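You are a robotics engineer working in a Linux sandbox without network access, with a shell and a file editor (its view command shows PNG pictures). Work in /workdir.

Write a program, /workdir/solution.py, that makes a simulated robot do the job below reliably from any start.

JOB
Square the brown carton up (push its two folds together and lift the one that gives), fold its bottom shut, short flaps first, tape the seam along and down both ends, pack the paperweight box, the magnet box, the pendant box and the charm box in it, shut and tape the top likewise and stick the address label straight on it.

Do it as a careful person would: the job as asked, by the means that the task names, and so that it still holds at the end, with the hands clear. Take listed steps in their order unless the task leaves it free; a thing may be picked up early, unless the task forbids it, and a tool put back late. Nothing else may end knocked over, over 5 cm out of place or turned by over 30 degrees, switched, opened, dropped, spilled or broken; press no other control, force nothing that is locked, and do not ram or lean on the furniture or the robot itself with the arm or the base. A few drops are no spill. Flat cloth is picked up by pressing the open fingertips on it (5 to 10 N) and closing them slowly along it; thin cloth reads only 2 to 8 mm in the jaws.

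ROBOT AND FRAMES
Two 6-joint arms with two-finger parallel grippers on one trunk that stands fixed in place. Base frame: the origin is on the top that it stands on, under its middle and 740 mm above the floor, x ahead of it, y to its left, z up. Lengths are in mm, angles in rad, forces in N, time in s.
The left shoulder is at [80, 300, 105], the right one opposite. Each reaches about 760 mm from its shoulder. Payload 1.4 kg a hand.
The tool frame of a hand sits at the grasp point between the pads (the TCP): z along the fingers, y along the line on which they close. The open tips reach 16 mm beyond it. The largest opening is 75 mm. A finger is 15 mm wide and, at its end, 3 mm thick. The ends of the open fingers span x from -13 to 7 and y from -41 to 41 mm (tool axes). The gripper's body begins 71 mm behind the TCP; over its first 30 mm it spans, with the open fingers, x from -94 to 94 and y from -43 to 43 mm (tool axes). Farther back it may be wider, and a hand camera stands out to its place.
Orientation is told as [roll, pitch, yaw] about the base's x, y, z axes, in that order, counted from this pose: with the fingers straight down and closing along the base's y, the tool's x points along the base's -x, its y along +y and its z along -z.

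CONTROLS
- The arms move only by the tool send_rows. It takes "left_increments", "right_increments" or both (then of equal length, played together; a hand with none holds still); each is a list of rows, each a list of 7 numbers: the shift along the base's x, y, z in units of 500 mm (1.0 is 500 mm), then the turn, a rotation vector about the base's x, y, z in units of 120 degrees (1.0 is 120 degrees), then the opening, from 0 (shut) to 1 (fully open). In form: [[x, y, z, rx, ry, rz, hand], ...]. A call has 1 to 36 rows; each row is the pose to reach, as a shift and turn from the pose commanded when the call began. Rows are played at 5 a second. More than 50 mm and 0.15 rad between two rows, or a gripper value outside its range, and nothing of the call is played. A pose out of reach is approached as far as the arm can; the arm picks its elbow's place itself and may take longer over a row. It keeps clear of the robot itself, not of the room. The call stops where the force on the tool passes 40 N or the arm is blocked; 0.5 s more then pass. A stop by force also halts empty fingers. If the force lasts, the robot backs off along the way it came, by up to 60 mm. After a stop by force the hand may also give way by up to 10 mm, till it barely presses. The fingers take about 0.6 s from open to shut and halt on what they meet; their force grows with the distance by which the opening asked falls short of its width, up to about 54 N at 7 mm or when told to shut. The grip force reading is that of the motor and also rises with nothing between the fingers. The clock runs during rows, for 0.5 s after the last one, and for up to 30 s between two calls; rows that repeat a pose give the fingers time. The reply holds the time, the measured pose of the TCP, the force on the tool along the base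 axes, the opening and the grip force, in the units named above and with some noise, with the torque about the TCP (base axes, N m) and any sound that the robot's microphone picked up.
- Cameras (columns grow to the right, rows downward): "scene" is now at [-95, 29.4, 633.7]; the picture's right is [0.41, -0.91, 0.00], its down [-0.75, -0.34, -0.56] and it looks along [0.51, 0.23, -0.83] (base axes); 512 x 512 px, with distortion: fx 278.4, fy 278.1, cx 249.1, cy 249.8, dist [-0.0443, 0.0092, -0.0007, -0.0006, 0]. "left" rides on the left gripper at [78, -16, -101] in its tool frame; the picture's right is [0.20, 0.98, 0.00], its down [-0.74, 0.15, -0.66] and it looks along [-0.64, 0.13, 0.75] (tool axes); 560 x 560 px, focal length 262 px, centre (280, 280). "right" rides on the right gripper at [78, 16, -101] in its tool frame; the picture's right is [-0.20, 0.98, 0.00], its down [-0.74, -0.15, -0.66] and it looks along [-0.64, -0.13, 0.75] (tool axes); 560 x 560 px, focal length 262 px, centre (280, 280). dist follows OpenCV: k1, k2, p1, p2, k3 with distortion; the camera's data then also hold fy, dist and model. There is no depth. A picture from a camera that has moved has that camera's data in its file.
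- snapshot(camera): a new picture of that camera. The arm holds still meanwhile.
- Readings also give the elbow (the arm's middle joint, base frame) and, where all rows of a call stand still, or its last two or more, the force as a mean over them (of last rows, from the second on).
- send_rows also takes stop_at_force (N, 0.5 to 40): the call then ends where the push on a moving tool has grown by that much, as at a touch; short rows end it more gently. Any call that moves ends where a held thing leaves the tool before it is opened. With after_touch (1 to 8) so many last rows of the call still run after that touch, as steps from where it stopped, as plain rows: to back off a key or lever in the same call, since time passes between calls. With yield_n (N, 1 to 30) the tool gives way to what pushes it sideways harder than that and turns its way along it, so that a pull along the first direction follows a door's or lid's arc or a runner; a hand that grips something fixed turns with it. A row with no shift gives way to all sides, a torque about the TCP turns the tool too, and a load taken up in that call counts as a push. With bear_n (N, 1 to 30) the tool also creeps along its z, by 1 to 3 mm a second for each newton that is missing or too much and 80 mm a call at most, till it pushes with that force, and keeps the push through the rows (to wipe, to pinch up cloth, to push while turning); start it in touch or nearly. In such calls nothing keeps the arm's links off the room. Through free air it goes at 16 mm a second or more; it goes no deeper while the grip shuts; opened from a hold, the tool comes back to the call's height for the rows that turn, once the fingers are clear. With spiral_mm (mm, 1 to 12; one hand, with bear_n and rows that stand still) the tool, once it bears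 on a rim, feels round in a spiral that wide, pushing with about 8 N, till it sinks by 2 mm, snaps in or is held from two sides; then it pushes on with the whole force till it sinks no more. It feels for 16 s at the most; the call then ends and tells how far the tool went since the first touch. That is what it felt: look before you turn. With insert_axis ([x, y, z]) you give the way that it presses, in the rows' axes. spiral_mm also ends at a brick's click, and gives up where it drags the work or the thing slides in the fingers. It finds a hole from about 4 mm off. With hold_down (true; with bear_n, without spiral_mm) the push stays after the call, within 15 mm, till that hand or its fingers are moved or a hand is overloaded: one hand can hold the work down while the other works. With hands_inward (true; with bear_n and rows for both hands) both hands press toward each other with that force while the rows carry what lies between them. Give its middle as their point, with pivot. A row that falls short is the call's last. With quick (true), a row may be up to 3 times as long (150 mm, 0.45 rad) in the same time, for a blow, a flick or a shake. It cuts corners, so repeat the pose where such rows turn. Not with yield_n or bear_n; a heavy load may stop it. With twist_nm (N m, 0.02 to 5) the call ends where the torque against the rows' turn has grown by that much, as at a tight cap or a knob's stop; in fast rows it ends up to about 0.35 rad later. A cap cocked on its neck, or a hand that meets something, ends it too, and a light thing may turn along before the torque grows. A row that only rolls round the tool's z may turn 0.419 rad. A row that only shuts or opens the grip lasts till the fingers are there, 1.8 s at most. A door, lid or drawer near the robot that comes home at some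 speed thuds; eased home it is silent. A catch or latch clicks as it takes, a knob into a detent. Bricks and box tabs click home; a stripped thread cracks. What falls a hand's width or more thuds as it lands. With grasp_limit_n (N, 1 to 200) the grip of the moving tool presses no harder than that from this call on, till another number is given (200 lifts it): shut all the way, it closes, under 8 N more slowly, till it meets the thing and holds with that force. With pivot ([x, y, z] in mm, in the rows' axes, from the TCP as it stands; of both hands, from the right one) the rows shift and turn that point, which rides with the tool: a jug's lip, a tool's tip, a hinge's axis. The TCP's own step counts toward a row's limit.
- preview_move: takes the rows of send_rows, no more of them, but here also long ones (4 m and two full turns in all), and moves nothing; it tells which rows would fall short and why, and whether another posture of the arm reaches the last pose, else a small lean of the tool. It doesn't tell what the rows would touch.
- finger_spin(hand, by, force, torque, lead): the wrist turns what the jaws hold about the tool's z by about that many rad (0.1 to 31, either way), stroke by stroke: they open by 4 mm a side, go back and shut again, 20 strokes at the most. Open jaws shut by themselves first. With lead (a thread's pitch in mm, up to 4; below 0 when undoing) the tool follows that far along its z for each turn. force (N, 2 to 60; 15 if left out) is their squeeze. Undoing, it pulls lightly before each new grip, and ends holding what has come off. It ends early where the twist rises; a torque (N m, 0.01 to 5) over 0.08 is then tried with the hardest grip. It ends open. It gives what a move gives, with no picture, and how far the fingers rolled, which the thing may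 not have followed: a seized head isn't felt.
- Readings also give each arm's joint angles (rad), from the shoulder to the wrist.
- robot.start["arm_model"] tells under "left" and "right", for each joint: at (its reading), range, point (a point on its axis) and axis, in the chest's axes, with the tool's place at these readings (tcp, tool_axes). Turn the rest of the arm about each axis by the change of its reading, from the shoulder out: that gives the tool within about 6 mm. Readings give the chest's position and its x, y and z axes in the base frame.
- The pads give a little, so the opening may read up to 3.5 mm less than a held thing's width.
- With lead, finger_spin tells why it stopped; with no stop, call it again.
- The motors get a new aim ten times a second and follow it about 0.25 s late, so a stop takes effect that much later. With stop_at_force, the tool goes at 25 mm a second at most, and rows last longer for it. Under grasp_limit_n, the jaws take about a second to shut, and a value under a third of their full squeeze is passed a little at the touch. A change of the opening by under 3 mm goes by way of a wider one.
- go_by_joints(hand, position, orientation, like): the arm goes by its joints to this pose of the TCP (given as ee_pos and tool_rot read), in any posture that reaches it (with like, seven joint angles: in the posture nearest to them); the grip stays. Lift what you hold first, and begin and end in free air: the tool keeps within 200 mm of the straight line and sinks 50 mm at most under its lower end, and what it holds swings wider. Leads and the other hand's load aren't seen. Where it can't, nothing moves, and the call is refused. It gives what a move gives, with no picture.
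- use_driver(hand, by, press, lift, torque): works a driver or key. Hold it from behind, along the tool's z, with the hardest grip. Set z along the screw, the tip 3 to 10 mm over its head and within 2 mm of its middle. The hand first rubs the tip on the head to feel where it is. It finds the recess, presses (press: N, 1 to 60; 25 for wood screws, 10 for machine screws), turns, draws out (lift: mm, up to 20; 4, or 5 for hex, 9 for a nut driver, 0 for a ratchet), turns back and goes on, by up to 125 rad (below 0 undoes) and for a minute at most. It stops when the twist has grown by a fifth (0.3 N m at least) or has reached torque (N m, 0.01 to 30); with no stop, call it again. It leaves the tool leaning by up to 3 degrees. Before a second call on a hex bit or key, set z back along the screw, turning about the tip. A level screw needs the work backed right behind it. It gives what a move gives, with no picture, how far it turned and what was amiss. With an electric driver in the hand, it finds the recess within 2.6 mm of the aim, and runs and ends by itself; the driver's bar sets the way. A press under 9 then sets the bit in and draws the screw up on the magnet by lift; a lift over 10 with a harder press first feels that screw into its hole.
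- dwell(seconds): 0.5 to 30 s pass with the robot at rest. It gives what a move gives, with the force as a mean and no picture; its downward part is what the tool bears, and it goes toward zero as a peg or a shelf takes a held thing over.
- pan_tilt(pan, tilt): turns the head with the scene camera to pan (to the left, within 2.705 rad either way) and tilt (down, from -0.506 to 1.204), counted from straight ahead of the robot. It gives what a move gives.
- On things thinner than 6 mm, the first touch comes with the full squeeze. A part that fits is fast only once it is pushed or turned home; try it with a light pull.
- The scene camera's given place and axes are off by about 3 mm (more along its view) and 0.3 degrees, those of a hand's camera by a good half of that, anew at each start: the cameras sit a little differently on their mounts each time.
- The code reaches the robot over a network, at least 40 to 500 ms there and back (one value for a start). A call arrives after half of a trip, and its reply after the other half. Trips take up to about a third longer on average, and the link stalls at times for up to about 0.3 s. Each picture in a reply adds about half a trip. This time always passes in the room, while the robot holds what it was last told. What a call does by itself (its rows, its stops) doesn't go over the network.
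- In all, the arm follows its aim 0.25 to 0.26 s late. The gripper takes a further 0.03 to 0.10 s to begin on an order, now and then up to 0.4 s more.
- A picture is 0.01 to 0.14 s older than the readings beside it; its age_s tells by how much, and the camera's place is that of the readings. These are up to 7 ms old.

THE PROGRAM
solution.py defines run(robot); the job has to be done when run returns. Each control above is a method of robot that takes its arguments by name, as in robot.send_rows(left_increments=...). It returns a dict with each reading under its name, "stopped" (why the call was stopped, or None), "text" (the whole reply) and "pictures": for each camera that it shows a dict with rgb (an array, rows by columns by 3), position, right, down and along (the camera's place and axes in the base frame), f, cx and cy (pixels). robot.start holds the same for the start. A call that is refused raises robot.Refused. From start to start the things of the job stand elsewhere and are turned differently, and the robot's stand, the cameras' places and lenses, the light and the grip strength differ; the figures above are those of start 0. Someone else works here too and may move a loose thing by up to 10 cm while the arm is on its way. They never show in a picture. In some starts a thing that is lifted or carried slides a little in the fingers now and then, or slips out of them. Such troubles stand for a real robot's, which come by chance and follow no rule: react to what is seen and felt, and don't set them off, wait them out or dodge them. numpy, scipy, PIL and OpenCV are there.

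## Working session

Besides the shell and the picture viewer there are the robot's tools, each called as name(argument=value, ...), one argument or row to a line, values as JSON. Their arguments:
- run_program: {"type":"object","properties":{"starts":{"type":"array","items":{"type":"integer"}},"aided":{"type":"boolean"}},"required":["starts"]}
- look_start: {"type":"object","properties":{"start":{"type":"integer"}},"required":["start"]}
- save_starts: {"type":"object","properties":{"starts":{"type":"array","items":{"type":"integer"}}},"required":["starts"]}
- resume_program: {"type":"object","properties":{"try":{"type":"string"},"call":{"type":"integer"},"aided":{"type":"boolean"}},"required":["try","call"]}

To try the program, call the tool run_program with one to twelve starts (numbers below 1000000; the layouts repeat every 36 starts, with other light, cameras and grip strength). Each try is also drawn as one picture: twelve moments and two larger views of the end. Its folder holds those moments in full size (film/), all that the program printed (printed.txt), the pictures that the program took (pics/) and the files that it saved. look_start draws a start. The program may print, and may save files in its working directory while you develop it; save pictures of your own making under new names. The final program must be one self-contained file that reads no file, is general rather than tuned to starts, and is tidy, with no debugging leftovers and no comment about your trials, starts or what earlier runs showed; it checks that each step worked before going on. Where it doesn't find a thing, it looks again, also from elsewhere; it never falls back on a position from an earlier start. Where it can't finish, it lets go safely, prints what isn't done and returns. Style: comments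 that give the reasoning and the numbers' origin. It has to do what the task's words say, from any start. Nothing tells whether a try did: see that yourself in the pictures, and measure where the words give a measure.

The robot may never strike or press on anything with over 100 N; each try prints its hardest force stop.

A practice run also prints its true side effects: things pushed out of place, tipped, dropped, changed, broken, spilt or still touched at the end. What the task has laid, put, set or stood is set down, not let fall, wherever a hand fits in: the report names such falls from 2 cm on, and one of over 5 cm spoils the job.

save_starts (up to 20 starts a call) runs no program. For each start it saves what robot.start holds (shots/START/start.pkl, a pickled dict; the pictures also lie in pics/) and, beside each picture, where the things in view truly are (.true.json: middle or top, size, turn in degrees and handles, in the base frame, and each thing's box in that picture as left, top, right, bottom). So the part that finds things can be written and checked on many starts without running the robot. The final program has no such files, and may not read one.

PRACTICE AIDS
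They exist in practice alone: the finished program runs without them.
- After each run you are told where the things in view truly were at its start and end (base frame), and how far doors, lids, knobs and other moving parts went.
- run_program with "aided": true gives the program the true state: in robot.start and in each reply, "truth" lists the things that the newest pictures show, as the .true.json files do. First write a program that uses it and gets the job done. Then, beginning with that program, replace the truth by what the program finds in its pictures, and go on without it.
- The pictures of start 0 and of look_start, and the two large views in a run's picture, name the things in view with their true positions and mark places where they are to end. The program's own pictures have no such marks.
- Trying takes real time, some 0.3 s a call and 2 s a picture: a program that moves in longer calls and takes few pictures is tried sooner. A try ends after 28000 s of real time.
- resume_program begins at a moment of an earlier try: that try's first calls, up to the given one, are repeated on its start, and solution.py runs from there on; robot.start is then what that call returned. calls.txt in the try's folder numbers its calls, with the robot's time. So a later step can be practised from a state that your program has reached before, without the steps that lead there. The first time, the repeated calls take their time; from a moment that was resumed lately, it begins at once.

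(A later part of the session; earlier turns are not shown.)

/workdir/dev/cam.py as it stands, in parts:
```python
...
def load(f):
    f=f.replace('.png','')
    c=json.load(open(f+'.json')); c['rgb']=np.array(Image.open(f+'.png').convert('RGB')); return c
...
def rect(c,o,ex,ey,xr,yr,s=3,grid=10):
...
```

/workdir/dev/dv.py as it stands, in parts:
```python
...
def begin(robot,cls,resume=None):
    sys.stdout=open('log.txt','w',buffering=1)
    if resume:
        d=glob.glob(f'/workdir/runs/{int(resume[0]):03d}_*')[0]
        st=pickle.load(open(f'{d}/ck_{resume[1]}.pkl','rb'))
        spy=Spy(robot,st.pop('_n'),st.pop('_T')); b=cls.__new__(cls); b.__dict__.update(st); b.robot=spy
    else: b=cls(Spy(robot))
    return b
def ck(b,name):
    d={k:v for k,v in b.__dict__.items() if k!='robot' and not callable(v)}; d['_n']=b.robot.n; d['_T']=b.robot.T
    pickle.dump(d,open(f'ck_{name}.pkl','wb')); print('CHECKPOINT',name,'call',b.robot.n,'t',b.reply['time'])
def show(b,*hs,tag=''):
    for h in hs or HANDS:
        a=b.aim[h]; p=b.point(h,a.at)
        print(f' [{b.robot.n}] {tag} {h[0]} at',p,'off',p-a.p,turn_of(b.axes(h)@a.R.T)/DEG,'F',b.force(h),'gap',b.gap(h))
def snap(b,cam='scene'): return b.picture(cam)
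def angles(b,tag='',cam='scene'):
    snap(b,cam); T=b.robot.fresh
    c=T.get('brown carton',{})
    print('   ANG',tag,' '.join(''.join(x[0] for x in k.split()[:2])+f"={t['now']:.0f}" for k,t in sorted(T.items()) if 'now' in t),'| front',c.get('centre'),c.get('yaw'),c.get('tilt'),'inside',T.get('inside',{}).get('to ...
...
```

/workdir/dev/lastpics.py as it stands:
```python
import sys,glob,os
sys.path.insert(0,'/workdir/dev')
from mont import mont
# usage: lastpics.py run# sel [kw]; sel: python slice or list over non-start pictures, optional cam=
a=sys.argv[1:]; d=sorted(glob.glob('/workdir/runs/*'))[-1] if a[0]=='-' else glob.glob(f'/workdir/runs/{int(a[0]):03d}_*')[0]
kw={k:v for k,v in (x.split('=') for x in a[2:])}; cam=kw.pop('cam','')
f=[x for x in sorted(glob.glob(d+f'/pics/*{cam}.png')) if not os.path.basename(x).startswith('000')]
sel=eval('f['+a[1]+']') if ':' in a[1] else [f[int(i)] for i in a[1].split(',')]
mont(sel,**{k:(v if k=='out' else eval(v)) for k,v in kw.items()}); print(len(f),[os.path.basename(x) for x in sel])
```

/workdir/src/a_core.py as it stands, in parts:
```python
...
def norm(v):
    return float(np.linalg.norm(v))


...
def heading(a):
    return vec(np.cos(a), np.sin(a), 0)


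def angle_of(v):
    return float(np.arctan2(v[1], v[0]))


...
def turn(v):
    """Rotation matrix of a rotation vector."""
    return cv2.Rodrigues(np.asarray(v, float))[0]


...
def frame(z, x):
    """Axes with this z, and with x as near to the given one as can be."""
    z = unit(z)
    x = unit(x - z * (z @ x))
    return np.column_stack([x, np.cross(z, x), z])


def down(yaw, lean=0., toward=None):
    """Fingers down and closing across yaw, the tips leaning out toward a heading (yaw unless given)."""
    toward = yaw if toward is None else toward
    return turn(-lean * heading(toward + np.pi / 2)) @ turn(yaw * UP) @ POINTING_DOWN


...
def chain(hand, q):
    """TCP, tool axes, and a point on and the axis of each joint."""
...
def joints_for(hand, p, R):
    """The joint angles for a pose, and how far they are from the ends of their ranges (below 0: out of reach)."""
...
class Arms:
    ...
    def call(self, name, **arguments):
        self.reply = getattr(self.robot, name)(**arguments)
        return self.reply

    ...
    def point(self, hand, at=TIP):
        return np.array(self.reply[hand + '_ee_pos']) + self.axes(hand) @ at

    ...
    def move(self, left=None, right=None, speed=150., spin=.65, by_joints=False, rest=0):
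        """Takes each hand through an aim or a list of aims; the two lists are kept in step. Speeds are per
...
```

View /workdir/pics/m.png

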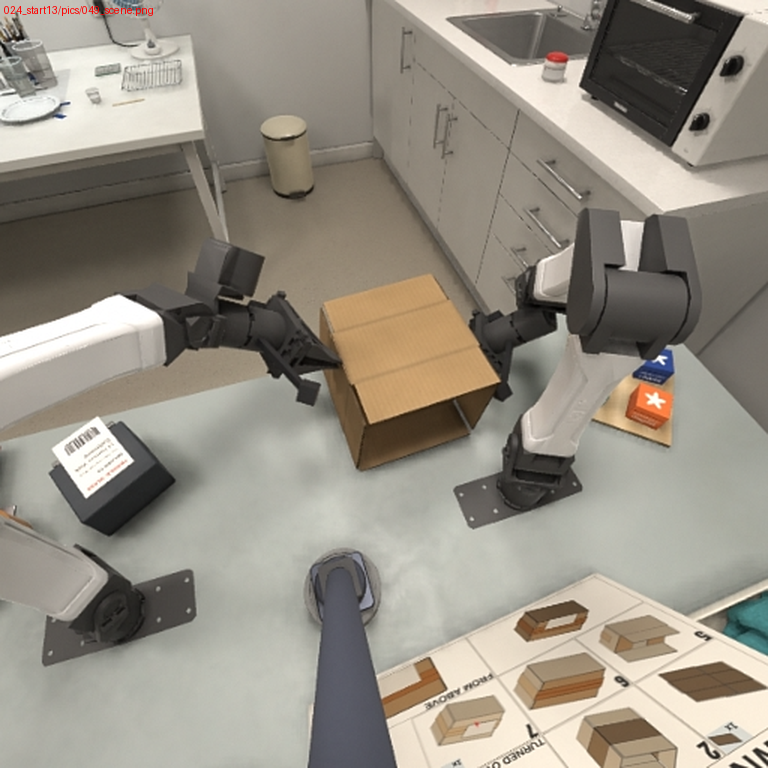

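```bash
cd /workdir && cat >> dev/ex1.py <<'EOF'
def overbend(b,top=137):
    u=heading(92*DEG); L=b.aim['left']; hinge=vec(286,-163,2)+100*u; hinge[0]=b.point('left')[0]
    def at(t,gap,f,lean,inn=0):
        d=np.cos(t*DEG)*u+np.sin(t*DEG)*UP; dirn=angle_of(-u)+15*DEG
        R=down(dirn+np.pi/2,lean*DEG,dirn)
        return Aim(hinge+142*d+inn*R[:,2],R,gap,f)
    b.move(left=at(100,30,-5*UP-2*u,40,10),speed=60); show(b); angles(b)
    r=b.aim['right']; b.move(right=[r.but(-30*u+8*UP,push=0*X),r.but(-130*u+60*UP,push=0*X)],speed=150); show(b); angles(b)
    for t in (112,124,top):
        b.move(left=at(t,30,-4*UP-1.5*u,40-(t-100)*.4,7),speed=60); show(b,'left'); angles(b)
    b.move(left=[at(115,30,0*X,30,0),at(95,30,0*X,30,-20)],speed=60); show(b,'left'); angles(b)
    b.move(left=b.aim['left'].but(80*u+20*UP)); angles(b)
    b.call('dwell',seconds=10); angles(b)
EOF
cat > solution.py <<'EOF'
import sys; sys.path.insert(0,'/workdir/dev')
from ex1 import *
@guard
def run(robot):
    b=begin(robot,Arms,(24,'up')); angles(b)
    overbend(b); ck(b,'sq')
EOF
```

```text
(no output)
```

resume_program(
  try="024_start13",
  call=41,
  aided=true,
)

```text
start 13: the program ran to its end; ended at 91 s after 17 calls; force stops 0; side effects: none; picture: runs/025_start13/film.png
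truly, at the start (base frame, mm): brown carton middle [247.0, -187.0, 2.0], turned 98.0 degrees; paperweight box middle [182.0, -502.0, 28.0], turned -129.0 degrees; brown carton inside top [292.0, -181.0, 74.0], turned 98.0 degrees; magnet box middle [115.0, -576.0, 28.0], turned -137.0 degrees; pendant box middle [257.0, -568.0, 28.0], turned -134.0 degrees; charm box middle [190.0, -643.0, 28.0], turned -126.0 degrees; address label middle [277.0, 312.0, 75.0], turned 121.0 degrees; brown carton left bottom flap middle [333.0, -205.0, 8.0], turned to 0.0 degrees (shut 90.0, open 0.0); label feeder middle [254.0, 299.0, 38.0], turned 121.0 degrees; brown carton front bottom flap middle [333.0, -175.0, 2.0], turned to 0.0 degrees (shut 90.0, open 0.0); brown carton left wall middle [252.0, -217.0, 8.0], turned to 2.0 degrees (shut 90.0, open 0.0); brown carton left top flap middle [170.0, -229.0, 8.0], turned to 0.0 degrees (shut 90.0, open 0.0); brown carton front top flap middle [162.0, -199.0, 2.0], turned to 0.0 degrees (shut 90.0, open 0.0); red tape gun middle [208.0, 115.0, 29.0], turned -175.0 degrees; brown carton back bottom flap middle [313.0, -37.0, 11.0], turned to 0.0 degrees (shut 90.0, open 0.0); brown carton back wall middle [228.0, -49.0, 11.0], turned to 178.0 degrees (shut 90.0, open 0.0)
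truly, at the end (base frame, mm): brown carton middle [294.0, -199.0, 2.0], turned 88.0 degrees; paperweight box middle [182.0, -502.0, 28.0], turned -129.0 degrees; magnet box middle [115.0, -576.0, 28.0], turned -137.0 degrees; pendant box middle [257.0, -568.0, 28.0], turned -134.0 degrees; charm box middle [190.0, -643.0, 28.0], turned -126.0 degrees; address label middle [277.0, 312.0, 75.0], turned 121.0 degrees; brown carton left wall middle [291.0, -293.0, 74.0], turned to 83.9 degrees (shut 90.0, open 0.0); brown carton left bottom flap middle [373.0, -296.0, 74.0], turned to 0.0 degrees (shut 90.0, open 0.0); brown carton left top flap middle [208.0, -290.0, 73.0], turned to 1.0 degrees (shut 90.0, open 0.0); brown carton right wall middle [298.0, -90.0, 73.0], turned to 83.9 degrees (shut 90.0, open 0.0); brown carton right top flap middle [216.0, -87.0, 73.0], turned to 0.1 degrees (shut 90.0, open 0.0); brown carton right bottom flap middle [380.0, -93.0, 73.0], turned to 0.0 degrees (shut 90.0, open 0.0); goods board middle [186.0, -572.0, 4.0], turned -132.0 degrees; brown carton back wall middle [295.0, -184.0, 145.0], turned to 96.1 degrees (shut 90.0, open 0.0); brown carton back top flap middle [208.0, -181.0, 145.0], turned to 0.0 degrees (shut 90.0, open 0.0); brown carton back bottom flap middle [381.0, -187.0, 145.0], turned to 0.0 degrees (shut 90.0, open 0.0)
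truly, parts that move: brown carton left bottom flap turns from 90 (shut) to 0 (open) degrees: 0 at the start, 0 to 0 on the way, 0 at the end; brown carton front bottom flap turns from 90 (shut) to 0 (open) degrees: 0 at the start, 0 to 0.1 on the way, 0.1 at the end; brown carton left wall turns from 90 (shut) to 0 (open) degrees: 2 at the start, 2 to 99.6 on the way, 83.9 at the end; brown carton left top flap turns from 90 (shut) to 0 (open) degrees: 0 at the start, 0 to 6.8 on the way, 1 at the end; brown carton front top flap turns from 90 (shut) to 0 (open) degrees: 0 at the start, 0 to 0.1 on the way, 0.1 at the end; brown carton back bottom flap turns from 90 (shut) to 0 (open) degrees: 0 at the start, 0 to 0 on the way, 0 at the end; brown carton back wall turns from 90 (shut) to 0 (open) degrees: 178 at the start, 45 to 178 on the way, 96.1 at the end; brown carton back top flap turns from 90 (shut) to 0 (open) degrees: 0 at the start, 0 to 0 on the way, 0 at the end
```

```bash
cd /workdir && dev/log 220
```

```text
/workdir/runs/025_start13 19:50
   ANG  bb=0 bt=0 bw=80 ft=0 lt=0 rb=0 rt=0 rw=100 | front [286.0, -163.0, 8.0] 92.0 2 inside None None
 [43]  l at [285.2 -84.8 123.4] off [ -1.6   9.1 -10.8] [2.  0.4 0.1] F [-2.9  6.5  1.6] gap 30.2
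 [43]  r at [ 288.8 -265.5   11.2] off [-6.7 13.1  8. ] [4.  1.1 0.5] F [-0.8 -1.2 -0.7] gap 0.1
   ANG  bb=0 bt=0 bw=70 ft=0 lt=7 rb=0 rt=0 rw=110 | front [293.0, -163.0, 7.0] 88.0 3 inside None None
 [45]  l at [284.7 -85.1 123.2] off [ -2.2   8.8 -11. ] [2.1 0.5 0.1] F [-0.5  4.2  0.4] gap 30.3
 [45]  r at [ 301.  -405.4   66. ] off [0.9 3.2 2.8] [ 0.4 -0.3 -0.2] F [-1.6  4.5  0.1] gap 0.1
   ANG  bb=0 bt=0 bw=74 ft=0 lt=1 rb=0 rt=0 rw=106 | front [294.0, -168.0, 2.0] 87.0 0 inside None None
 [47]  l at [ 285.  -112.6  116. ] off [ -2.2   7.5 -11.9] [ 1.7  0.9 -0.1] F [-3.5  4.5 -0.9] gap 30.6
   ANG  bb=0 bt=0 bw=63 ft=0 lt=1 rb=0 rt=0 rw=117 | front [294.0, -172.0, 2.0] 87.0 0 inside None None
 [49]  l at [ 286.  -139.   101.3] off [ -1.9   6.8 -12.4] [ 1.7  0.5 -0.3] F [-2.3  4.5  0.5] gap 30.6
   ANG  bb=0 bt=0 bw=50 ft=0 lt=1 rb=0 rt=0 rw=130 | front [294.0, -173.0, 2.0] 87.0 0 inside None None
 [51]  l at [ 290.1 -168.7   94.4] off [1.5 1.  1.9] [-0.8 -0.5 -0.1] F [-2.3  6.2  1.2] gap 30.6
   ANG  bb=0 bt=0 bw=45 ft=0 lt=1 rb=0 rt=0 rw=135 | front [299.0, -195.0, 2.0] 86.0 0 inside None None
 [53]  l at [283.5 -69.7 158.6] off [ 1.9 -3.8 -2.1] [ 0.1 -0.1  0.2] F [ 2.6 -3.2  0.7] gap 30.6
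   ANG  bb=0 bt=0 bw=96 ft=0 lb=0 lt=1 rt=0 | front [294.0, -199.0, 2.0] 88.0 0 inside None None
   ANG  bb=0 bt=0 bw=96 ft=0 lb=0 lt=1 rb=0 rt=0 rw=84 | front [294.0, -199.0, 2.0] 88.0 0 inside None None
   ANG  bb=0 bt=0 bw=96 ft=0 lb=0 lt=1 rb=0 rt=0 rw=84 | front [294.0, -199.0, 2.0] 88.0 0 inside None None
CHECKPOINT sq call 58 t 90.7
```

```bash
cd /workdir && cat dev/f1.py; cat dev/cam.py; cat dev/mont.py; python3 - <<'EOF'
import json,glob
f=sorted(glob.glob('runs/025*/pics/*'))
print(f[-4:])
import pickle
st=pickle.load(open(glob.glob('runs/025*/ck_sq.pkl')[0],'rb')) if 0 else None
EOF
python3 - <<'EOF'
import sys; sys.path.insert(0,'/workdir/dev')
from dv import *
st=pickle.load(open(glob.glob('/workdir/runs/025*/ck_sq.pkl')[0],'rb'))
for k,t in st['_T'].items(): print(k,t)
EOF
```

```text
import sys; sys.path.insert(0,'/workdir/dev')
from mo import *
import itertools
up=np.array([0,0,1.])
def sq(h,C,half,c,phi,side,yaw=0):
    n=np.array([0,-1. if h=='left' else 1,0]); f=np.radians(phi); c=np.radians(c)
    o=np.array([np.sin(f),0,-np.cos(f)]); z=np.cos(c)*n+np.sin(c)*o; x=side*(-np.sin(c)*n+np.cos(c)*o)
    Z=rz(np.radians(yaw)); R=Z@frame(z,x); return C-Z@n*half-16*R[:,2],R
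for yw in (-120,-60):
 for name,half,z0,z1,sg in (('F1',104,74,120,1),('F2',74,120,104,-1),('F3',74,104,65,-1)):
  for yaw in (0,-10):
   for h in HANDS:
    res=[]
    for c,p0,side in itertools.product((30,40,50,60),range(-40,21,10),(1,-1)):
        m=9; 
        for t in np.linspace(0,1,7):
            phi=p0+90*(t if sg>0 else 1-t); C=np.array([290,yw,z0+(z1-z0)*t+50*np.sin(np.pi*t)])
            p,R=sq(h,C,half,c,phi,side,yaw); m=min(m,ik(h,p,R)[1])
        res.append((round(float(m),2),c,p0,side))
    print(yw,name,yaw,h,sorted(res)[::-1][:4],[r for r in sorted(res)[::-1] if r[1]<=40][:1])
import json,numpy as np,cv2
from PIL import Image
def load(f):
    f=f.replace('.png','')
    c=json.load(open(f+'.json')); c['rgb']=np.array(Image.open(f+'.png').convert('RGB')); return c
def project(c,P):
    d=np.asarray(P,float)-np.array(c['position']); z=d@np.array(c['along'])
    x=d@np.array(c['right'])/z; y=d@np.array(c['down'])/z
    if 'dist' in c:
        k1,k2,p1,p2,k3=c['dist']; r=x*x+y*y; g=1+k1*r+k2*r*r+k3*r**3
        x,y=x*g+2*p1*x*y+p2*(r+2*x*x),y*g+p1*(r+2*y*y)+2*p2*x*y
    u=np.stack([c['cx']+c['f']*x,c['cy']+c.get('fy',c['f'])*y],-1)
    u[z<=0]=-1e4
    return u
def rect(c,o,ex,ey,xr,yr,s=3,grid=10):
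    xs=np.arange(xr[0],xr[1],1/s); ys=np.arange(yr[1],yr[0],-1/s)
    X,Y=np.meshgrid(xs,ys); P=np.array(o)+X[...,None]*np.array(ex)+Y[...,None]*np.array(ey)
    u=project(c,P).astype(np.float32)
    im=cv2.remap(c['rgb'],u[...,0],u[...,1],cv2.INTER_CUBIC)
    if grid:
        ov=im.copy()
        for x in np.arange(np.ceil(xr[0]/grid)*grid,xr[1],grid):
            i=int((x-xr[0])*s); cv2.line(ov,(i,0),(i,im.shape[0]),(0,0,255) if x%(5*grid)==0 else (0,200,200),1)
            if x%(5*grid)==0: cv2.putText(im,str(int(x)),(i+2,12),0,.45,(255,0,0),1); cv2.putText(ov,str(int(x)),(i+2,12),0,.45,(255,0,0),1)
        for y in np.arange(np.ceil(yr[0]/grid)*grid,yr[1],grid):
            i=int((yr[1]-y)*s); cv2.line(ov,(0,i),(im.shape[1],i),(0,0,255) if y%(5*grid)==0 else (0,200,200),1)
            if y%(5*grid)==0: cv2.putText(im,str(int(y)),(2,i-2),0,.45,(255,0,0),1); cv2.putText(ov,str(int(y)),(2,i-2),0,.45,(255,0,0),1)
        im=cv2.addWeighted(im,.7,ov,.3,0)
    return im
import sys
from PIL import Image, ImageDraw
def mont(files,out='/workdir/pics/m.png',cols=3,size=560,crop=None):
    n=len(files); cols=min(cols,n); rows=(n+cols-1)//cols
    ims=[Image.open(f).convert('RGB') for f in files]
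    if crop: ims=[a.crop(crop) for a in ims]
    h=int(size*ims[0].height/ims[0].width)
    im=Image.new('RGB',(size*cols,h*rows))
    for j,(f,a) in enumerate(zip(files,ims)):
        a=a.resize((size,h),Image.LANCZOS); ImageDraw.Draw(a).text((4,4),'/'.join(f.split('/')[-3:]),fill=(255,0,0))
        im.paste(a,(size*(j%cols),h*(j//cols)))
    im.save(out)
if __name__=='__main__':
    a=sys.argv[1:]; kw={}
    while a and '=' in a[0]:
        k,v=a.pop(0).split('='); kw[k]=v if k=='out' else eval(v)
    mont(a,**kw)
['runs/025_start13/pics/068_scene.json', 'runs/025_start13/pics/068_scene.png', 'runs/025_start13/pics/071_scene.json', 'runs/025_start13/pics/071_scene.png']
brown carton {'name': 'brown carton', 'centre': [294.0, -199.0, 2.0], 'size': [200.0, 101.0, 4.0], 'yaw': 88.0, 'tilt': 0, 'foot_top_z': [0.0, 4.0]}
paperweight box {'name': 'paperweight box', 'centre': [182.0, -502.0, 28.0], 'size': [54.0, 54.0, 40.0], 'yaw': -129.0, 'tilt': 0, 'foot_top_z': [8.0, 48.0]}
inside {'name': 'brown carton inside', 'top': [337.0, -174.0, 74.0], 'size': [188.0, 128.0], 'yaw': 90.0}
magnet box {'name': 'magnet box', 'centre': [115.0, -576.0, 28.0], 'size': [54.0, 54.0, 40.0], 'yaw': -137.0, 'tilt': 0, 'foot_top_z': [8.0, 48.0]}
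pendant box {'name': 'pendant box', 'centre': [257.0, -568.0, 28.0], 'size': [54.0, 54.0, 40.0], 'yaw': -134.0, 'tilt': 0, 'foot_top_z': [8.0, 48.0]}
charm box {'name': 'charm box', 'centre': [190.0, -643.0, 28.0], 'size': [54.0, 54.0, 40.0], 'yaw': -126.0, 'tilt': 0, 'foot_top_z': [8.0, 48.0]}
address label {'name': 'address label', 'centre': [277.0, 312.0, 75.0], 'size': [76.0, 114.0, 0.0], 'yaw': 121.0, 'tilt': 0, 'foot_top_z': [75.0, 76.0]}
left bottom flap {'name': 'brown carton left bottom flap', 'centre': [373.0, -296.0, 74.0], 'handles': [[401.0, -295.0, 96.0]], 'moves': 'turns', 'axis': [0.0, 0.11, 0.99], 'pivot': [338.0, -295.0, 74.0], 'now': 0.0, 'shut_open': [90.0, 0.0]}
label feeder {'name': 'label feeder', 'centre': [254.0, 299.0, 38.0], 'size': [120.0, 118.0, 75.0], 'yaw': 121.0, 'tilt': 0, 'foot_top_z': [0.0, 75.0]}
front bottom flap {'name': 'brown carton front bottom flap', 'centre': [372.0, -160.0, 7.0], 'handles': [[401.0, -192.0, 8.0]], 'moves': 'turns', 'axis': [0.03, -1.0, 0.04], 'pivot': [337.0, -162.0, 8.0], 'now': 0.1, 'shut_open': [90.0, 0.0]}
left wall {'name': 'brown carton left wall', 'centre': [290.0, -274.0, 83.0], 'moves': 'turns', 'axis': [1.0, 0.03, -0.01], 'pivot': [291.0, -282.0, 153.0], 'now': 99.6, 'shut_open': [90.0, 0.0]}
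left top flap {'name': 'brown carton left top flap', 'centre': [208.0, -290.0, 73.0], 'handles': [[181.0, -288.0, 73.0]], 'moves': 'turns', 'axis': [0.0, -0.11, -0.99], 'pivot': [244.0, -292.0, 74.0], 'now': 1.0, 'shut_open': [90.0, 0.0]}
front top flap {'name': 'brown carton front top flap', 'centre': [208.0, -196.0, 2.0], 'handles': [[181.0, -195.0, 2.0]], 'moves': 'turns', 'axis': [0.04, 1.0, 0.0], 'pivot': [244.0, -197.0, 2.0], 'now': 0.1, 'shut_open': [90.0, 0.0]}
red tape gun {'name': 'red tape gun', 'centre': [229.0, 491.0, 29.0], 'size': [307.0, 125.0, 58.0], 'yaw': -178.0, 'tilt': 0, 'foot_top_z': [0.0, 58.0], 'handles': [[322.0, 511.0, 29.0]]}
back bottom flap {'name': 'brown carton back bottom flap', 'centre': [381.0, -187.0, 145.0], 'handles': [[409.0, -156.0, 145.0]], 'moves': 'turns', 'axis': [0.04, 1.0, 0.0], 'pivot': [345.0, -186.0, 145.0], 'now': 0.0, 'shut_open': [90.0, 0.0]}
back wall {'name': 'brown carton back wall', 'centre': [295.0, -184.0, 145.0], 'moves': 'turns', 'axis': [1.0, -0.04, 0.0], 'pivot': [298.0, -84.0, 143.0], 'now': 96.1, 'shut_open': [90.0, 0.0]}
goods board {'name': 'goods board', 'centre': [186.0, -572.0, 4.0], 'size': [200.0, 200.0, 8.0], 'yaw': -132.0, 'tilt': 0, 'foot_top_z': [0.0, 8.0]}
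back top flap {'name': 'brown carton back top flap', 'centre': [208.0, -181.0, 145.0], 'handles': [[181.0, -180.0, 145.0]], 'moves': 'turns', 'axis': [-0.04, -1.0, 0.0], 'pivot': [244.0, -182.0, 145.0], 'now': 0.0, 'shut_open': [90.0, 0.0]}
right top flap {'name': 'brown carton right top flap', 'centre': [216.0, -87.0, 73.0], 'handles': [[188.0, -86.0, 73.0]], 'moves': 'turns', 'axis': [0.0, 0.11, 0.99], 'pivot': [251.0, -88.0, 73.0], 'now': 0.1, 'shut_open': [90.0, 0.0]}
right bottom flap {'name': 'brown carton right bottom flap', 'centre': [380.0, -93.0, 73.0], 'handles': [[408.0, -96.0, 51.0]], 'moves': 'turns', 'axis': [0.0, -0.11, -0.99], 'pivot': [345.0, -91.0, 73.0], 'now': 0.0, 'shut_open': [90.0, 0.0]}
right wall {'name': 'brown carton right wall', 'centre': [298.0, -90.0, 73.0], 'moves': 'turns', 'axis': [1.0, -0.04, 0.0], 'pivot': [298.0, -99.0, 4.0], 'now': 83.9, 'shut_open': [90.0, 0.0]}
```

```bash
cd /workdir && cat > solution.py <<'EOF'
import sys; sys.path.insert(0,'/workdir/dev')
from ex1 import *
@guard
def run(robot):
    b=begin(robot,Arms,(25,'sq'))
    b.call('pan_tilt',pan=0.3,tilt=0.9)
    for x in (UP,X,-X):
      for g in (0,75):
        b.move(left=Aim([200,-20,400],frame(vec(.45,-1,0),x+.01*UP),g),by_joints=True,rest=3); snap(b); show(b,'left')
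EOF
sed -i 's/for x in (UP,X,-X)/for x in (-UP,X,-X)/' solution.py
```

```text
(no output)
```

resume_program(
  try="025_start13",
  call=58,
  aided=true,
)

```text
start 13: the program ran to its end; ended at 115 s after 13 calls; force stops 0; side effects: none; picture: runs/026_start13/film.png
truly, at the start (base frame, mm): brown carton middle [247.0, -187.0, 2.0], turned 98.0 degrees; paperweight box middle [182.0, -502.0, 28.0], turned -129.0 degrees; brown carton inside top [292.0, -181.0, 74.0], turned 98.0 degrees; magnet box middle [115.0, -576.0, 28.0], turned -137.0 degrees; pendant box middle [257.0, -568.0, 28.0], turned -134.0 degrees; charm box middle [190.0, -643.0, 28.0], turned -126.0 degrees; address label middle [277.0, 312.0, 75.0], turned 121.0 degrees; brown carton left bottom flap middle [333.0, -205.0, 8.0], turned to 0.0 degrees (shut 90.0, open 0.0); label feeder middle [254.0, 299.0, 38.0], turned 121.0 degrees; brown carton front bottom flap middle [333.0, -175.0, 2.0], turned to 0.0 degrees (shut 90.0, open 0.0); brown carton left wall middle [252.0, -217.0, 8.0], turned to 2.0 degrees (shut 90.0, open 0.0); brown carton left top flap middle [170.0, -229.0, 8.0], turned to 0.0 degrees (shut 90.0, open 0.0); brown carton front top flap middle [162.0, -199.0, 2.0], turned to 0.0 degrees (shut 90.0, open 0.0); red tape gun middle [208.0, 115.0, 29.0], turned -175.0 degrees; brown carton back bottom flap middle [313.0, -37.0, 11.0], turned to 0.0 degrees (shut 90.0, open 0.0); brown carton back wall middle [228.0, -49.0, 11.0], turned to 178.0 degrees (shut 90.0, open 0.0)
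truly, at the end (base frame, mm): brown carton middle [294.0, -199.0, 2.0], turned 88.0 degrees; pendant box middle [257.0, -568.0, 28.0], turned -134.0 degrees; address label middle [277.0, 312.0, 75.0], turned 121.0 degrees; brown carton left wall middle [291.0, -293.0, 74.0], turned to 83.9 degrees (shut 90.0, open 0.0); brown carton left bottom flap middle [373.0, -296.0, 74.0], turned to 0.0 degrees (shut 90.0, open 0.0); brown carton left top flap middle [208.0, -290.0, 73.0], turned to 1.0 degrees (shut 90.0, open 0.0); goods board middle [186.0, -572.0, 4.0], turned -132.0 degrees; brown carton back wall middle [295.0, -184.0, 145.0], turned to 96.1 degrees (shut 90.0, open 0.0); brown carton front top flap middle [208.0, -196.0, 2.0], turned to 0.1 degrees (shut 90.0, open 0.0); brown carton back bottom flap middle [381.0, -187.0, 145.0], turned to 0.0 degrees (shut 90.0, open 0.0); brown carton back top flap middle [208.0, -181.0, 145.0], turned to 0.0 degrees (shut 90.0, open 0.0); brown carton right wall middle [298.0, -90.0, 73.0], turned to 83.9 degrees (shut 90.0, open 0.0); brown carton right bottom flap middle [380.0, -93.0, 73.0], turned to 0.0 degrees (shut 90.0, open 0.0); brown carton right top flap middle [216.0, -87.0, 73.0], turned to 0.1 degrees (shut 90.0, open 0.0)
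truly, parts that move: brown carton left bottom flap turns from 90 (shut) to 0 (open) degrees: 0 at the start, 0 to 0 on the way, 0 at the end; brown carton front bottom flap turns from 90 (shut) to 0 (open) degrees: 0 at the start, 0 to 0 on the way, 0 at the end; brown carton left wall turns from 90 (shut) to 0 (open) degrees: 2 at the start, 2 to 135 on the way, 83.9 at the end; brown carton left top flap turns from 90 (shut) to 0 (open) degrees: 0 at the start, 0 to 6.8 on the way, 1 at the end; brown carton front top flap turns from 90 (shut) to 0 (open) degrees: 0 at the start, 0 to 0.1 on the way, 0.1 at the end; brown carton back bottom flap turns from 90 (shut) to 0 (open) degrees: 0 at the start, 0 to 0 on the way, 0 at the end; brown carton back wall turns from 90 (shut) to 0 (open) degrees: 178 at the start, 45 to 178 on the way, 96.1 at the end; brown carton right wall turns from 90 (shut) to 0 (open) degrees: 99.6 at the start, 83.9 to 135 on the way, 83.9 at the end
```

```bash
cd /workdir && dev/log 220; python3 dev/lastpics.py - -6: size=520 cols=2 "crop=(100,130,440,400)"
```

```text
/workdir/runs/026_start13 19:54
 [61]  l at [200.1 -19.3 399.4] off [ 0.1  0.7 -0.6] [ 0.   0.5 -0.1] F [ 1.4 -0.6  2. ] gap 0.0
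 [63]  l at [200.2 -19.8 400.7] off [0.2 0.2 0.7] [-0.2  0.2 -0.2] F [ 1.7 -0.1  1.5] gap 75.0
 [65]  l at [200.3 -20.8 400. ] off [ 0.3 -0.8  0. ] [ 0.1  0.3 -0. ] F [-0.2 -1.3  0.5] gap 0.3
 [67]  l at [200.3 -20.7 400.1] off [ 0.3 -0.7  0.1] [ 0.2  0.2 -0. ] F [ 0.5 -0.6 -0.6] gap 75.0
 [69]  l at [200.2 -21.2 400. ] off [ 0.2 -1.2 -0. ] [ 0.2 -0.2  0.2] F [-0.2 -1.   0.6] gap 0.0
 [71]  l at [200.3 -20.8 400. ] off [ 0.3 -0.8 -0. ] [ 0.2 -0.2  0.1] F [ 0.6 -1.4  0.7] gap 74.9
7 ['079_scene.png', '081_scene.png', '083_scene.png', '085_scene.png', '088_scene.png', '090_scene.png']
```

View /workdir/pics/m.png

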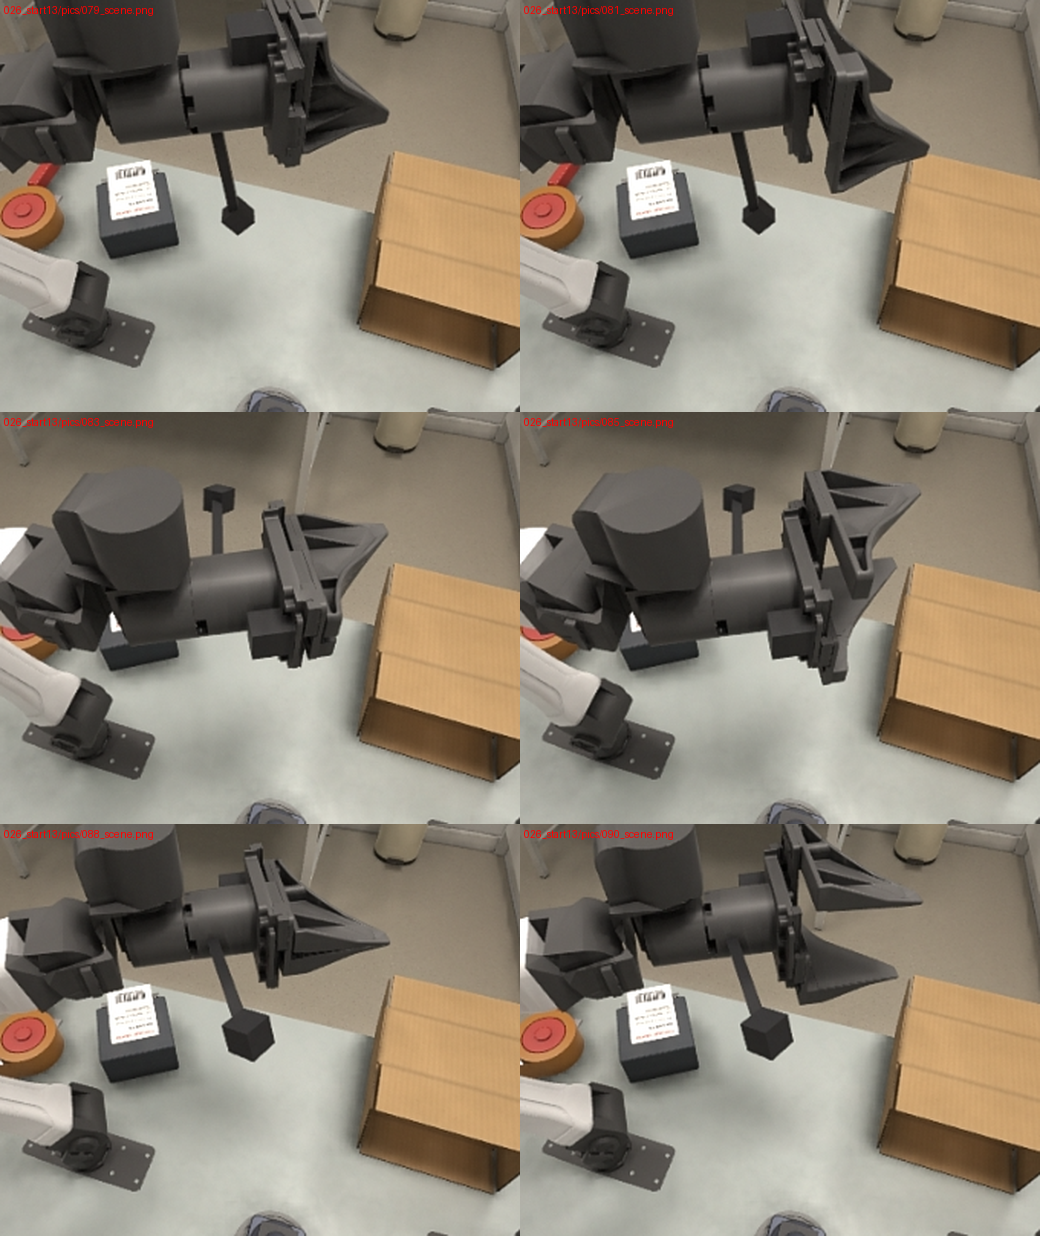

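```bash
cd /workdir && python3 - <<'EOF'
import sys; sys.path.insert(0,'/workdir/dev')
from dv import *
from cam import *
ims=[]
d=glob.glob('runs/026*')[0]
for f,x,pl in (('085',X,'xz'),('090',-X,'xz'),('079',-UP,'yz')):
    c=load(f'{d}/pics/{f}_scene'); R=frame(vec(.45,-1,0),x+.01*UP); p=vec(200,-20,400)-16*R[:,2]
    print(R.round(2))
    if pl=='xz':
        s=np.sign(R[2,1]); im=rect(c,p+s*37*R[:,1],R[:,2],R[:,0],(-260,40),(-130,130),s=2.2)
    else: im=rect(c,p,R[:,2],R[:,1],(-260,40),(-130,130),s=2.2)
    ims.append(np.clip(im*1.8,0,255).astype(np.uint8))
Image.fromarray(np.hstack(ims[:2])).save('pics/m.png')
EOF
```

```text
[[ 0.9 -0.   0.4]
 [ 0.4 -0.  -0.9]
 [ 0.   1.   0. ]]
[[-0.9 -0.   0.4]
 [-0.4 -0.  -0.9]
 [ 0.  -1.   0. ]]
[[ 0.   0.9  0.4]
 [ 0.   0.4 -0.9]
 [-1.   0.   0. ]]
```

View /workdir/pics/m.png

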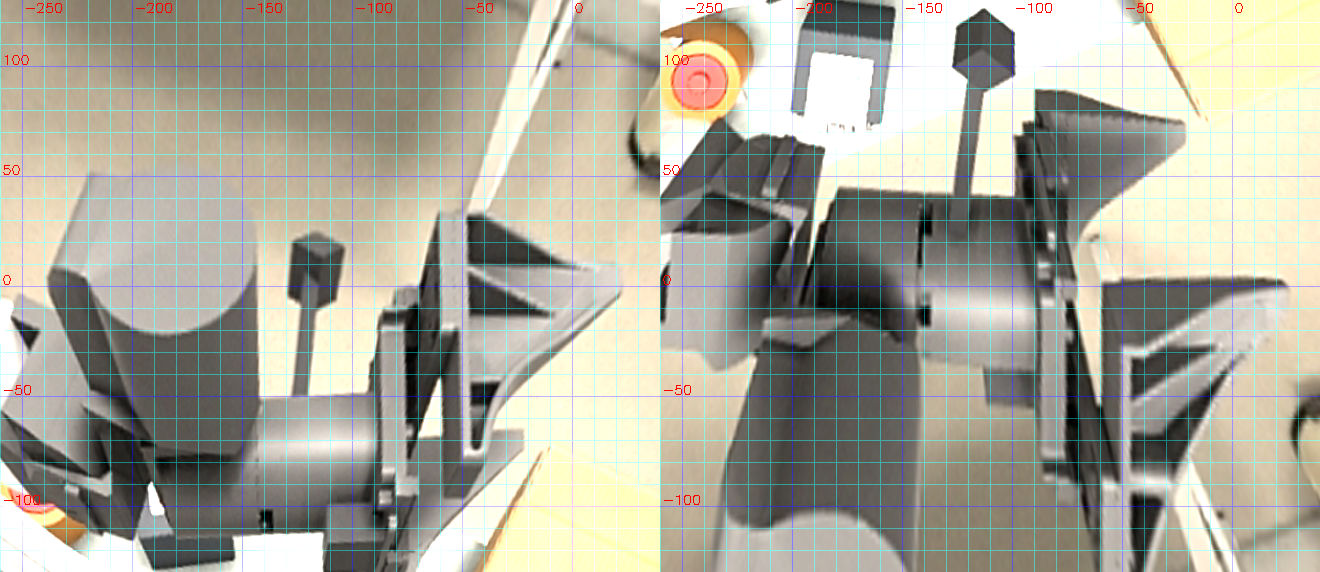

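```bash
cd /workdir && cat > dev/geo.py <<'EOF'
from dv import *
def balls(h,p,R,g=0.):
    """(n,4) spheres on hand+arm (without the last 30 mm of fingers), labels; p = TCP"""
    q,m=joints_for(h,p,R); _,_,pts,ax=chain(h,q); s0=-1 if h=='left' else 1
    L=[(x,s*y,z,r) for s in(1,-1) for x,y,z,r in((4,g/2+24,-58,2),(-86,g/2+12,-54,3),(-42,g/2+8,-30,3),(-40,g/2+24,-58,2),(4,40,-66,3),(-91,40,-66,3),(4,40,-90,3),(-91,40,-90,3),(4,g/2+13,-25,2))]
    L+=[(-44,0,-120,31),(-44,0,-166,33),(78,s0*16,-105,18),(30,s0*9,-115,6)]
    L=np.array(L,float); P=p+L[:,:3]@R.T
    A=[(*(pts[4]-60*ax[4]),35),(*pts[3],40)]+[(*(pts[3]+t*(pts[2]-pts[3])),33) for t in(.25,.5,.75)]+[(*pts[2],48)]+[(*(pts[2]+t*(pts[1]-pts[2])),38) for t in(.25,.5,.75,1)]+[(*(BASE[h]-60*UP),45)]
    return np.vstack([np.c_[P,L[:,3]],A]),m,q
NH=22
def sd_box(B,C,R,lo,hi):
    l=(B[:,:3]-C)@R; d=np.maximum(lo-l,l-hi); return np.linalg.norm(np.maximum(d,0),axis=1)+np.minimum(d.max(1),0)-B[:,3]
def sd_table(B): return (B[:-1,2]-B[:-1,3]).min()
def sd_mast(B): return (np.hypot(B[:,0],B[:,1])-B[:,3]-np.where(B[:,2]<110,50,25)).min()
def sd_feeder(B): return sd_box(B[:-2],0*X,np.eye(3),vec(170,65,0),vec(400,380,76)).min()
def sd_pair(A,B): return (np.linalg.norm(A[:,None,:3]-B[None,:,:3],axis=2)-A[:,None,3]-B[None,:,3]).min()
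EOF
cat > dev/f2.py <<'EOF'
from geo import *
import itertools
def sq(h,P,n,c,phi,side):
    f=phi*DEG; c=c*DEG; o=np.sin(f)*np.cross(n,UP)*np.sign(n[1])-np.cos(f)*UP
    z=np.cos(c)*n+np.sin(c)*o; R=frame(z,side*(-np.sin(c)*n+np.cos(c)*o)); return P-16*R[:,2],R
def run(name,half,hx,hz0,hz1,z0,z1,sg,xw,yw,span=90,yaw1=0,g=60):
  for h in HANDS:
    res=[]
    for c,p0,side in itertools.product((0,10,20,30,40,50),range(-180,180,10),(1,-1)):
        m=9; cl=99; 
        for t in np.linspace(0,1,7):
            Z=turn(yaw1*t*DEG*UP); n=Z@(-Y if h=='left' else Y)
            C=vec(xw,yw,z0+(z1-z0)*t+45*np.sin(np.pi*t)); Rb=Z@turn(-sg*span*t*DEG*Y)
            p,R=sq(h,C-half*n,n,c,p0+sg*span*t,side); B,mm,q=balls(h,p,R,g); m=min(m,mm)
            if m<0: break
            cl=min(cl,sd_table(B),sd_mast(B),sd_feeder(B),sd_box(B,C,Rb,-vec(hx,half,hz0),vec(hx,half,hz1)).min())
        if m>0 and cl>5: res.append((round(float(m),2),round(cl),c,p0,side))
    print(name,xw,yw,yaw1,h,sorted(res)[::-1][:4])
if __name__=='__main__':
  for xw,yw in((290,-100),(290,-60),(330,-80)):
   for yaw1 in (0,):
    run('A',104,120,74,74,74,120,1,xw,yw)
    for sg in(1,-1):
      run(f'B1{sg}',74,104,120,54,120,104,sg,xw,yw); run(f'B2{sg}',74,120,104,104,104,54,sg,xw,yw); run(f'B{sg}',74,104,120,54,120,54,sg,xw,yw,180)
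EOF
cd dev && time python3 f2.py
```

```text
A 290 -100 0 left []
A 290 -100 0 right [(0.2, 27, 40, -20, -1), (0.15, 20, 30, -20, -1), (0.09, 27, 40, -30, -1), (0.09, 21, 50, -20, -1)]
B11 290 -100 0 left [(0.37, 5, 40, -30, 1), (0.1, 5, 40, -60, 1)]
B11 290 -100 0 right [(0.12, 32, 30, -20, -1), (0.09, 35, 20, -20, -1), (0.07, 32, 30, -10, -1), (0.05, 35, 20, -10, -1)]
B21 290 -100 0 left []
B21 290 -100 0 right []
B1 290 -100 0 left []
B1 290 -100 0 right []
B1-1 290 -100 0 left [(0.41, 5, 40, 60, 1), (0.4, 9, 30, 50, 1), (0.32, 9, 30, 60, 1), (0.31, 10, 30, 40, 1)]
B1-1 290 -100 0 right [(0.18, 32, 30, 70, -1), (0.1, 32, 30, 80, -1), (0.1, 27, 40, 70, -1), (0.09, 33, 20, 70, -1)]
B2-1 290 -100 0 left []
B2-1 290 -100 0 right [(0.17, 12, 40, 60, -1), (0.11, 15, 30, 60, 1), (0.11, 8, 40, 50, -1), (0.05, 17, 40, 70, -1)]
B-1 290 -100 0 left []
B-1 290 -100 0 right []
A 290 -60 0 left []
A 290 -60 0 right [(0.22, 16, 30, -30, -1), (0.19, 27, 40, -30, -1), (0.17, 20, 30, -20, -1), (0.15, 21, 50, -30, -1)]
B11 290 -60 0 left []
B11 290 -60 0 right [(0.21, 35, 20, -30, -1), (0.19, 35, 20, -20, -1), (0.15, 32, 30, -30, -1), (0.14, 35, 20, -10, -1)]
B21 290 -60 0 left []
B21 290 -60 0 right [(0.03, 5, 40, -40, -1)]
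B1 290 -60 0 left []
B1 290 -60 0 right []
B1-1 290 -60 0 left [(0.32, 9, 30, 50, 1), (0.3, 5, 40, 60, 1), (0.29, 6, 30, 40, 1), (0.22, 9, 30, 60, 1)]
B1-1 290 -60 0 right [(0.24, 31, 20, 60, -1), (0.21, 33, 20, 70, -1), (0.19, 32, 30, 60, -1), (0.15, 35, 20, 80, -1)]
B2-1 290 -60 0 left []
B2-1 290 -60 0 right [(0.2, 8, 40, 50, -1), (0.17, 22, 20, 50, 1), (0.17, 15, 30, 50, 1), (0.09, 12, 40, 60, -1)]
B-1 290 -60 0 left []
B-1 290 -60 0 right []
A 330 -80 0 left []
A 330 -80 0 right [(0.23, 20, 30, -20, -1), (0.22, 27, 40, -20, -1), (0.21, 25, 30, -10, -1), (0.13, 21, 50, -20, -1)]
B11 330 -80 0 left [(0.38, 5, 40, -30, 1)]
B11 330 -80 0 right [(0.18, 32, 30, -10, -1), (0.18, 32, 30, -20, -1), (0.17, 35, 20, -20, -1), (0.16, 35, 20, -10, -1)]
B21 330 -80 0 left []
B21 330 -80 0 right [(0.01, 9, 20, -20, 1)]
B1 330 -80 0 left []
B1 330 -80 0 right []
B1-1 330 -80 0 left [(0.42, 5, 40, 60, 1), (0.37, 9, 30, 50, 1), (0.35, 9, 30, 60, 1), (0.32, 5, 40, 70, 1)]
B1-1 330 -80 0 right [(0.24, 32, 30, 70, -1), (0.2, 32, 30, 80, -1), (0.17, 33, 20, 70, -1), (0.17, 27, 40, 70, -1)]
B2-1 330 -80 0 left []
B2-1 330 -80 0 right [(0.24, 12, 40, 60, -1), (0.16, 16, 20, 60, 1), (0.14, 17, 40, 70, -1), (0.14, 15, 30, 60, 1)]
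B-1 330 -80 0 left []
B-1 330 -80 0 right []
real	0m12.508s
user	0m12.612s
sys	0m0.060s
```

```bash
cd /workdir && cat > dev/f3.py <<'EOF'
from geo import *
import itertools
def best(h,pts,wall,g=0,top=4,ymin=None):
    """fixed orientation; wall=(y of wall plane)"""
    res=[]; s=1 if h=='left' else -1
    for tw,lean,yaw in itertools.product(range(0,100,10),range(30,81,10),range(-180,180,15)):
        t=-s*tw*DEG; R=down(t+yaw*DEG,lean*DEG,t); m=9; cl=99
        if -s*R[1,2]<.5: continue
        for P in pts:
            B,mm,q=balls(h,P-16*R[:,2],R,g); m=min(m,mm)
            if m<0.1: break
            cl=min(cl,sd_table(B),sd_mast(B),sd_feeder(B),(s*(B[:NH+2,1]-P[1])-B[:NH+2,3]).min()*1.5)
        if m>0.1 and cl>5: res.append((round(min(float(m),cl/50),2),round(float(m),2),round(cl),tw,lean,yaw))
    return sorted(res)[::-1][:top]
if __name__=='__main__':
  for yw in (-100,):
   for name,half,zs,xs in (('A',104,(25,170),(340,290)),('B1',74,(80,210),(370,290)),('B2',74,(25,100),(330,210))):
    for h in HANDS:
        s=1 if h=='left' else -1
        print(name,h,best(h,[vec(x,yw+s*half,z) for x,z in zip(xs,zs)],0))
EOF
cd dev && time python3 f3.py
```

```text
A left []
A right [(0.52, 0.52, 30, 60, 60, -60), (0.52, 0.52, 29, 60, 60, -75), (0.52, 0.52, 28, 60, 60, -90), (0.5, 0.5, 30, 60, 60, -45)]
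B1 left [(np.float64(0.52), 0.9, 26, 70, 50, 60), (np.float64(0.52), 0.81, 26, 80, 50, 60), (np.float64(0.5), 0.79, 25, 80, 50, 105), (np.float64(0.5), 0.74, 25, 90, 50, 105)]
B1 right [(np.float64(0.62), 0.66, 31, 60, 60, -30), (np.float64(0.6), 0.64, 30, 60, 60, -45), (0.6, 0.6, 30, 60, 60, -75), (np.float64(0.59), 0.62, 30, 60, 60, -60)]
B2 left []
B2 right [(np.float64(0.56), 0.56, 28, 70, 50, -60), (0.54, 0.54, 27, 70, 50, -75), (0.52, 0.52, 31, 80, 50, -75), (0.52, 0.52, 28, 80, 50, -60)]
real	0m2.644s
user	0m2.612s
sys	0m0.119s
```

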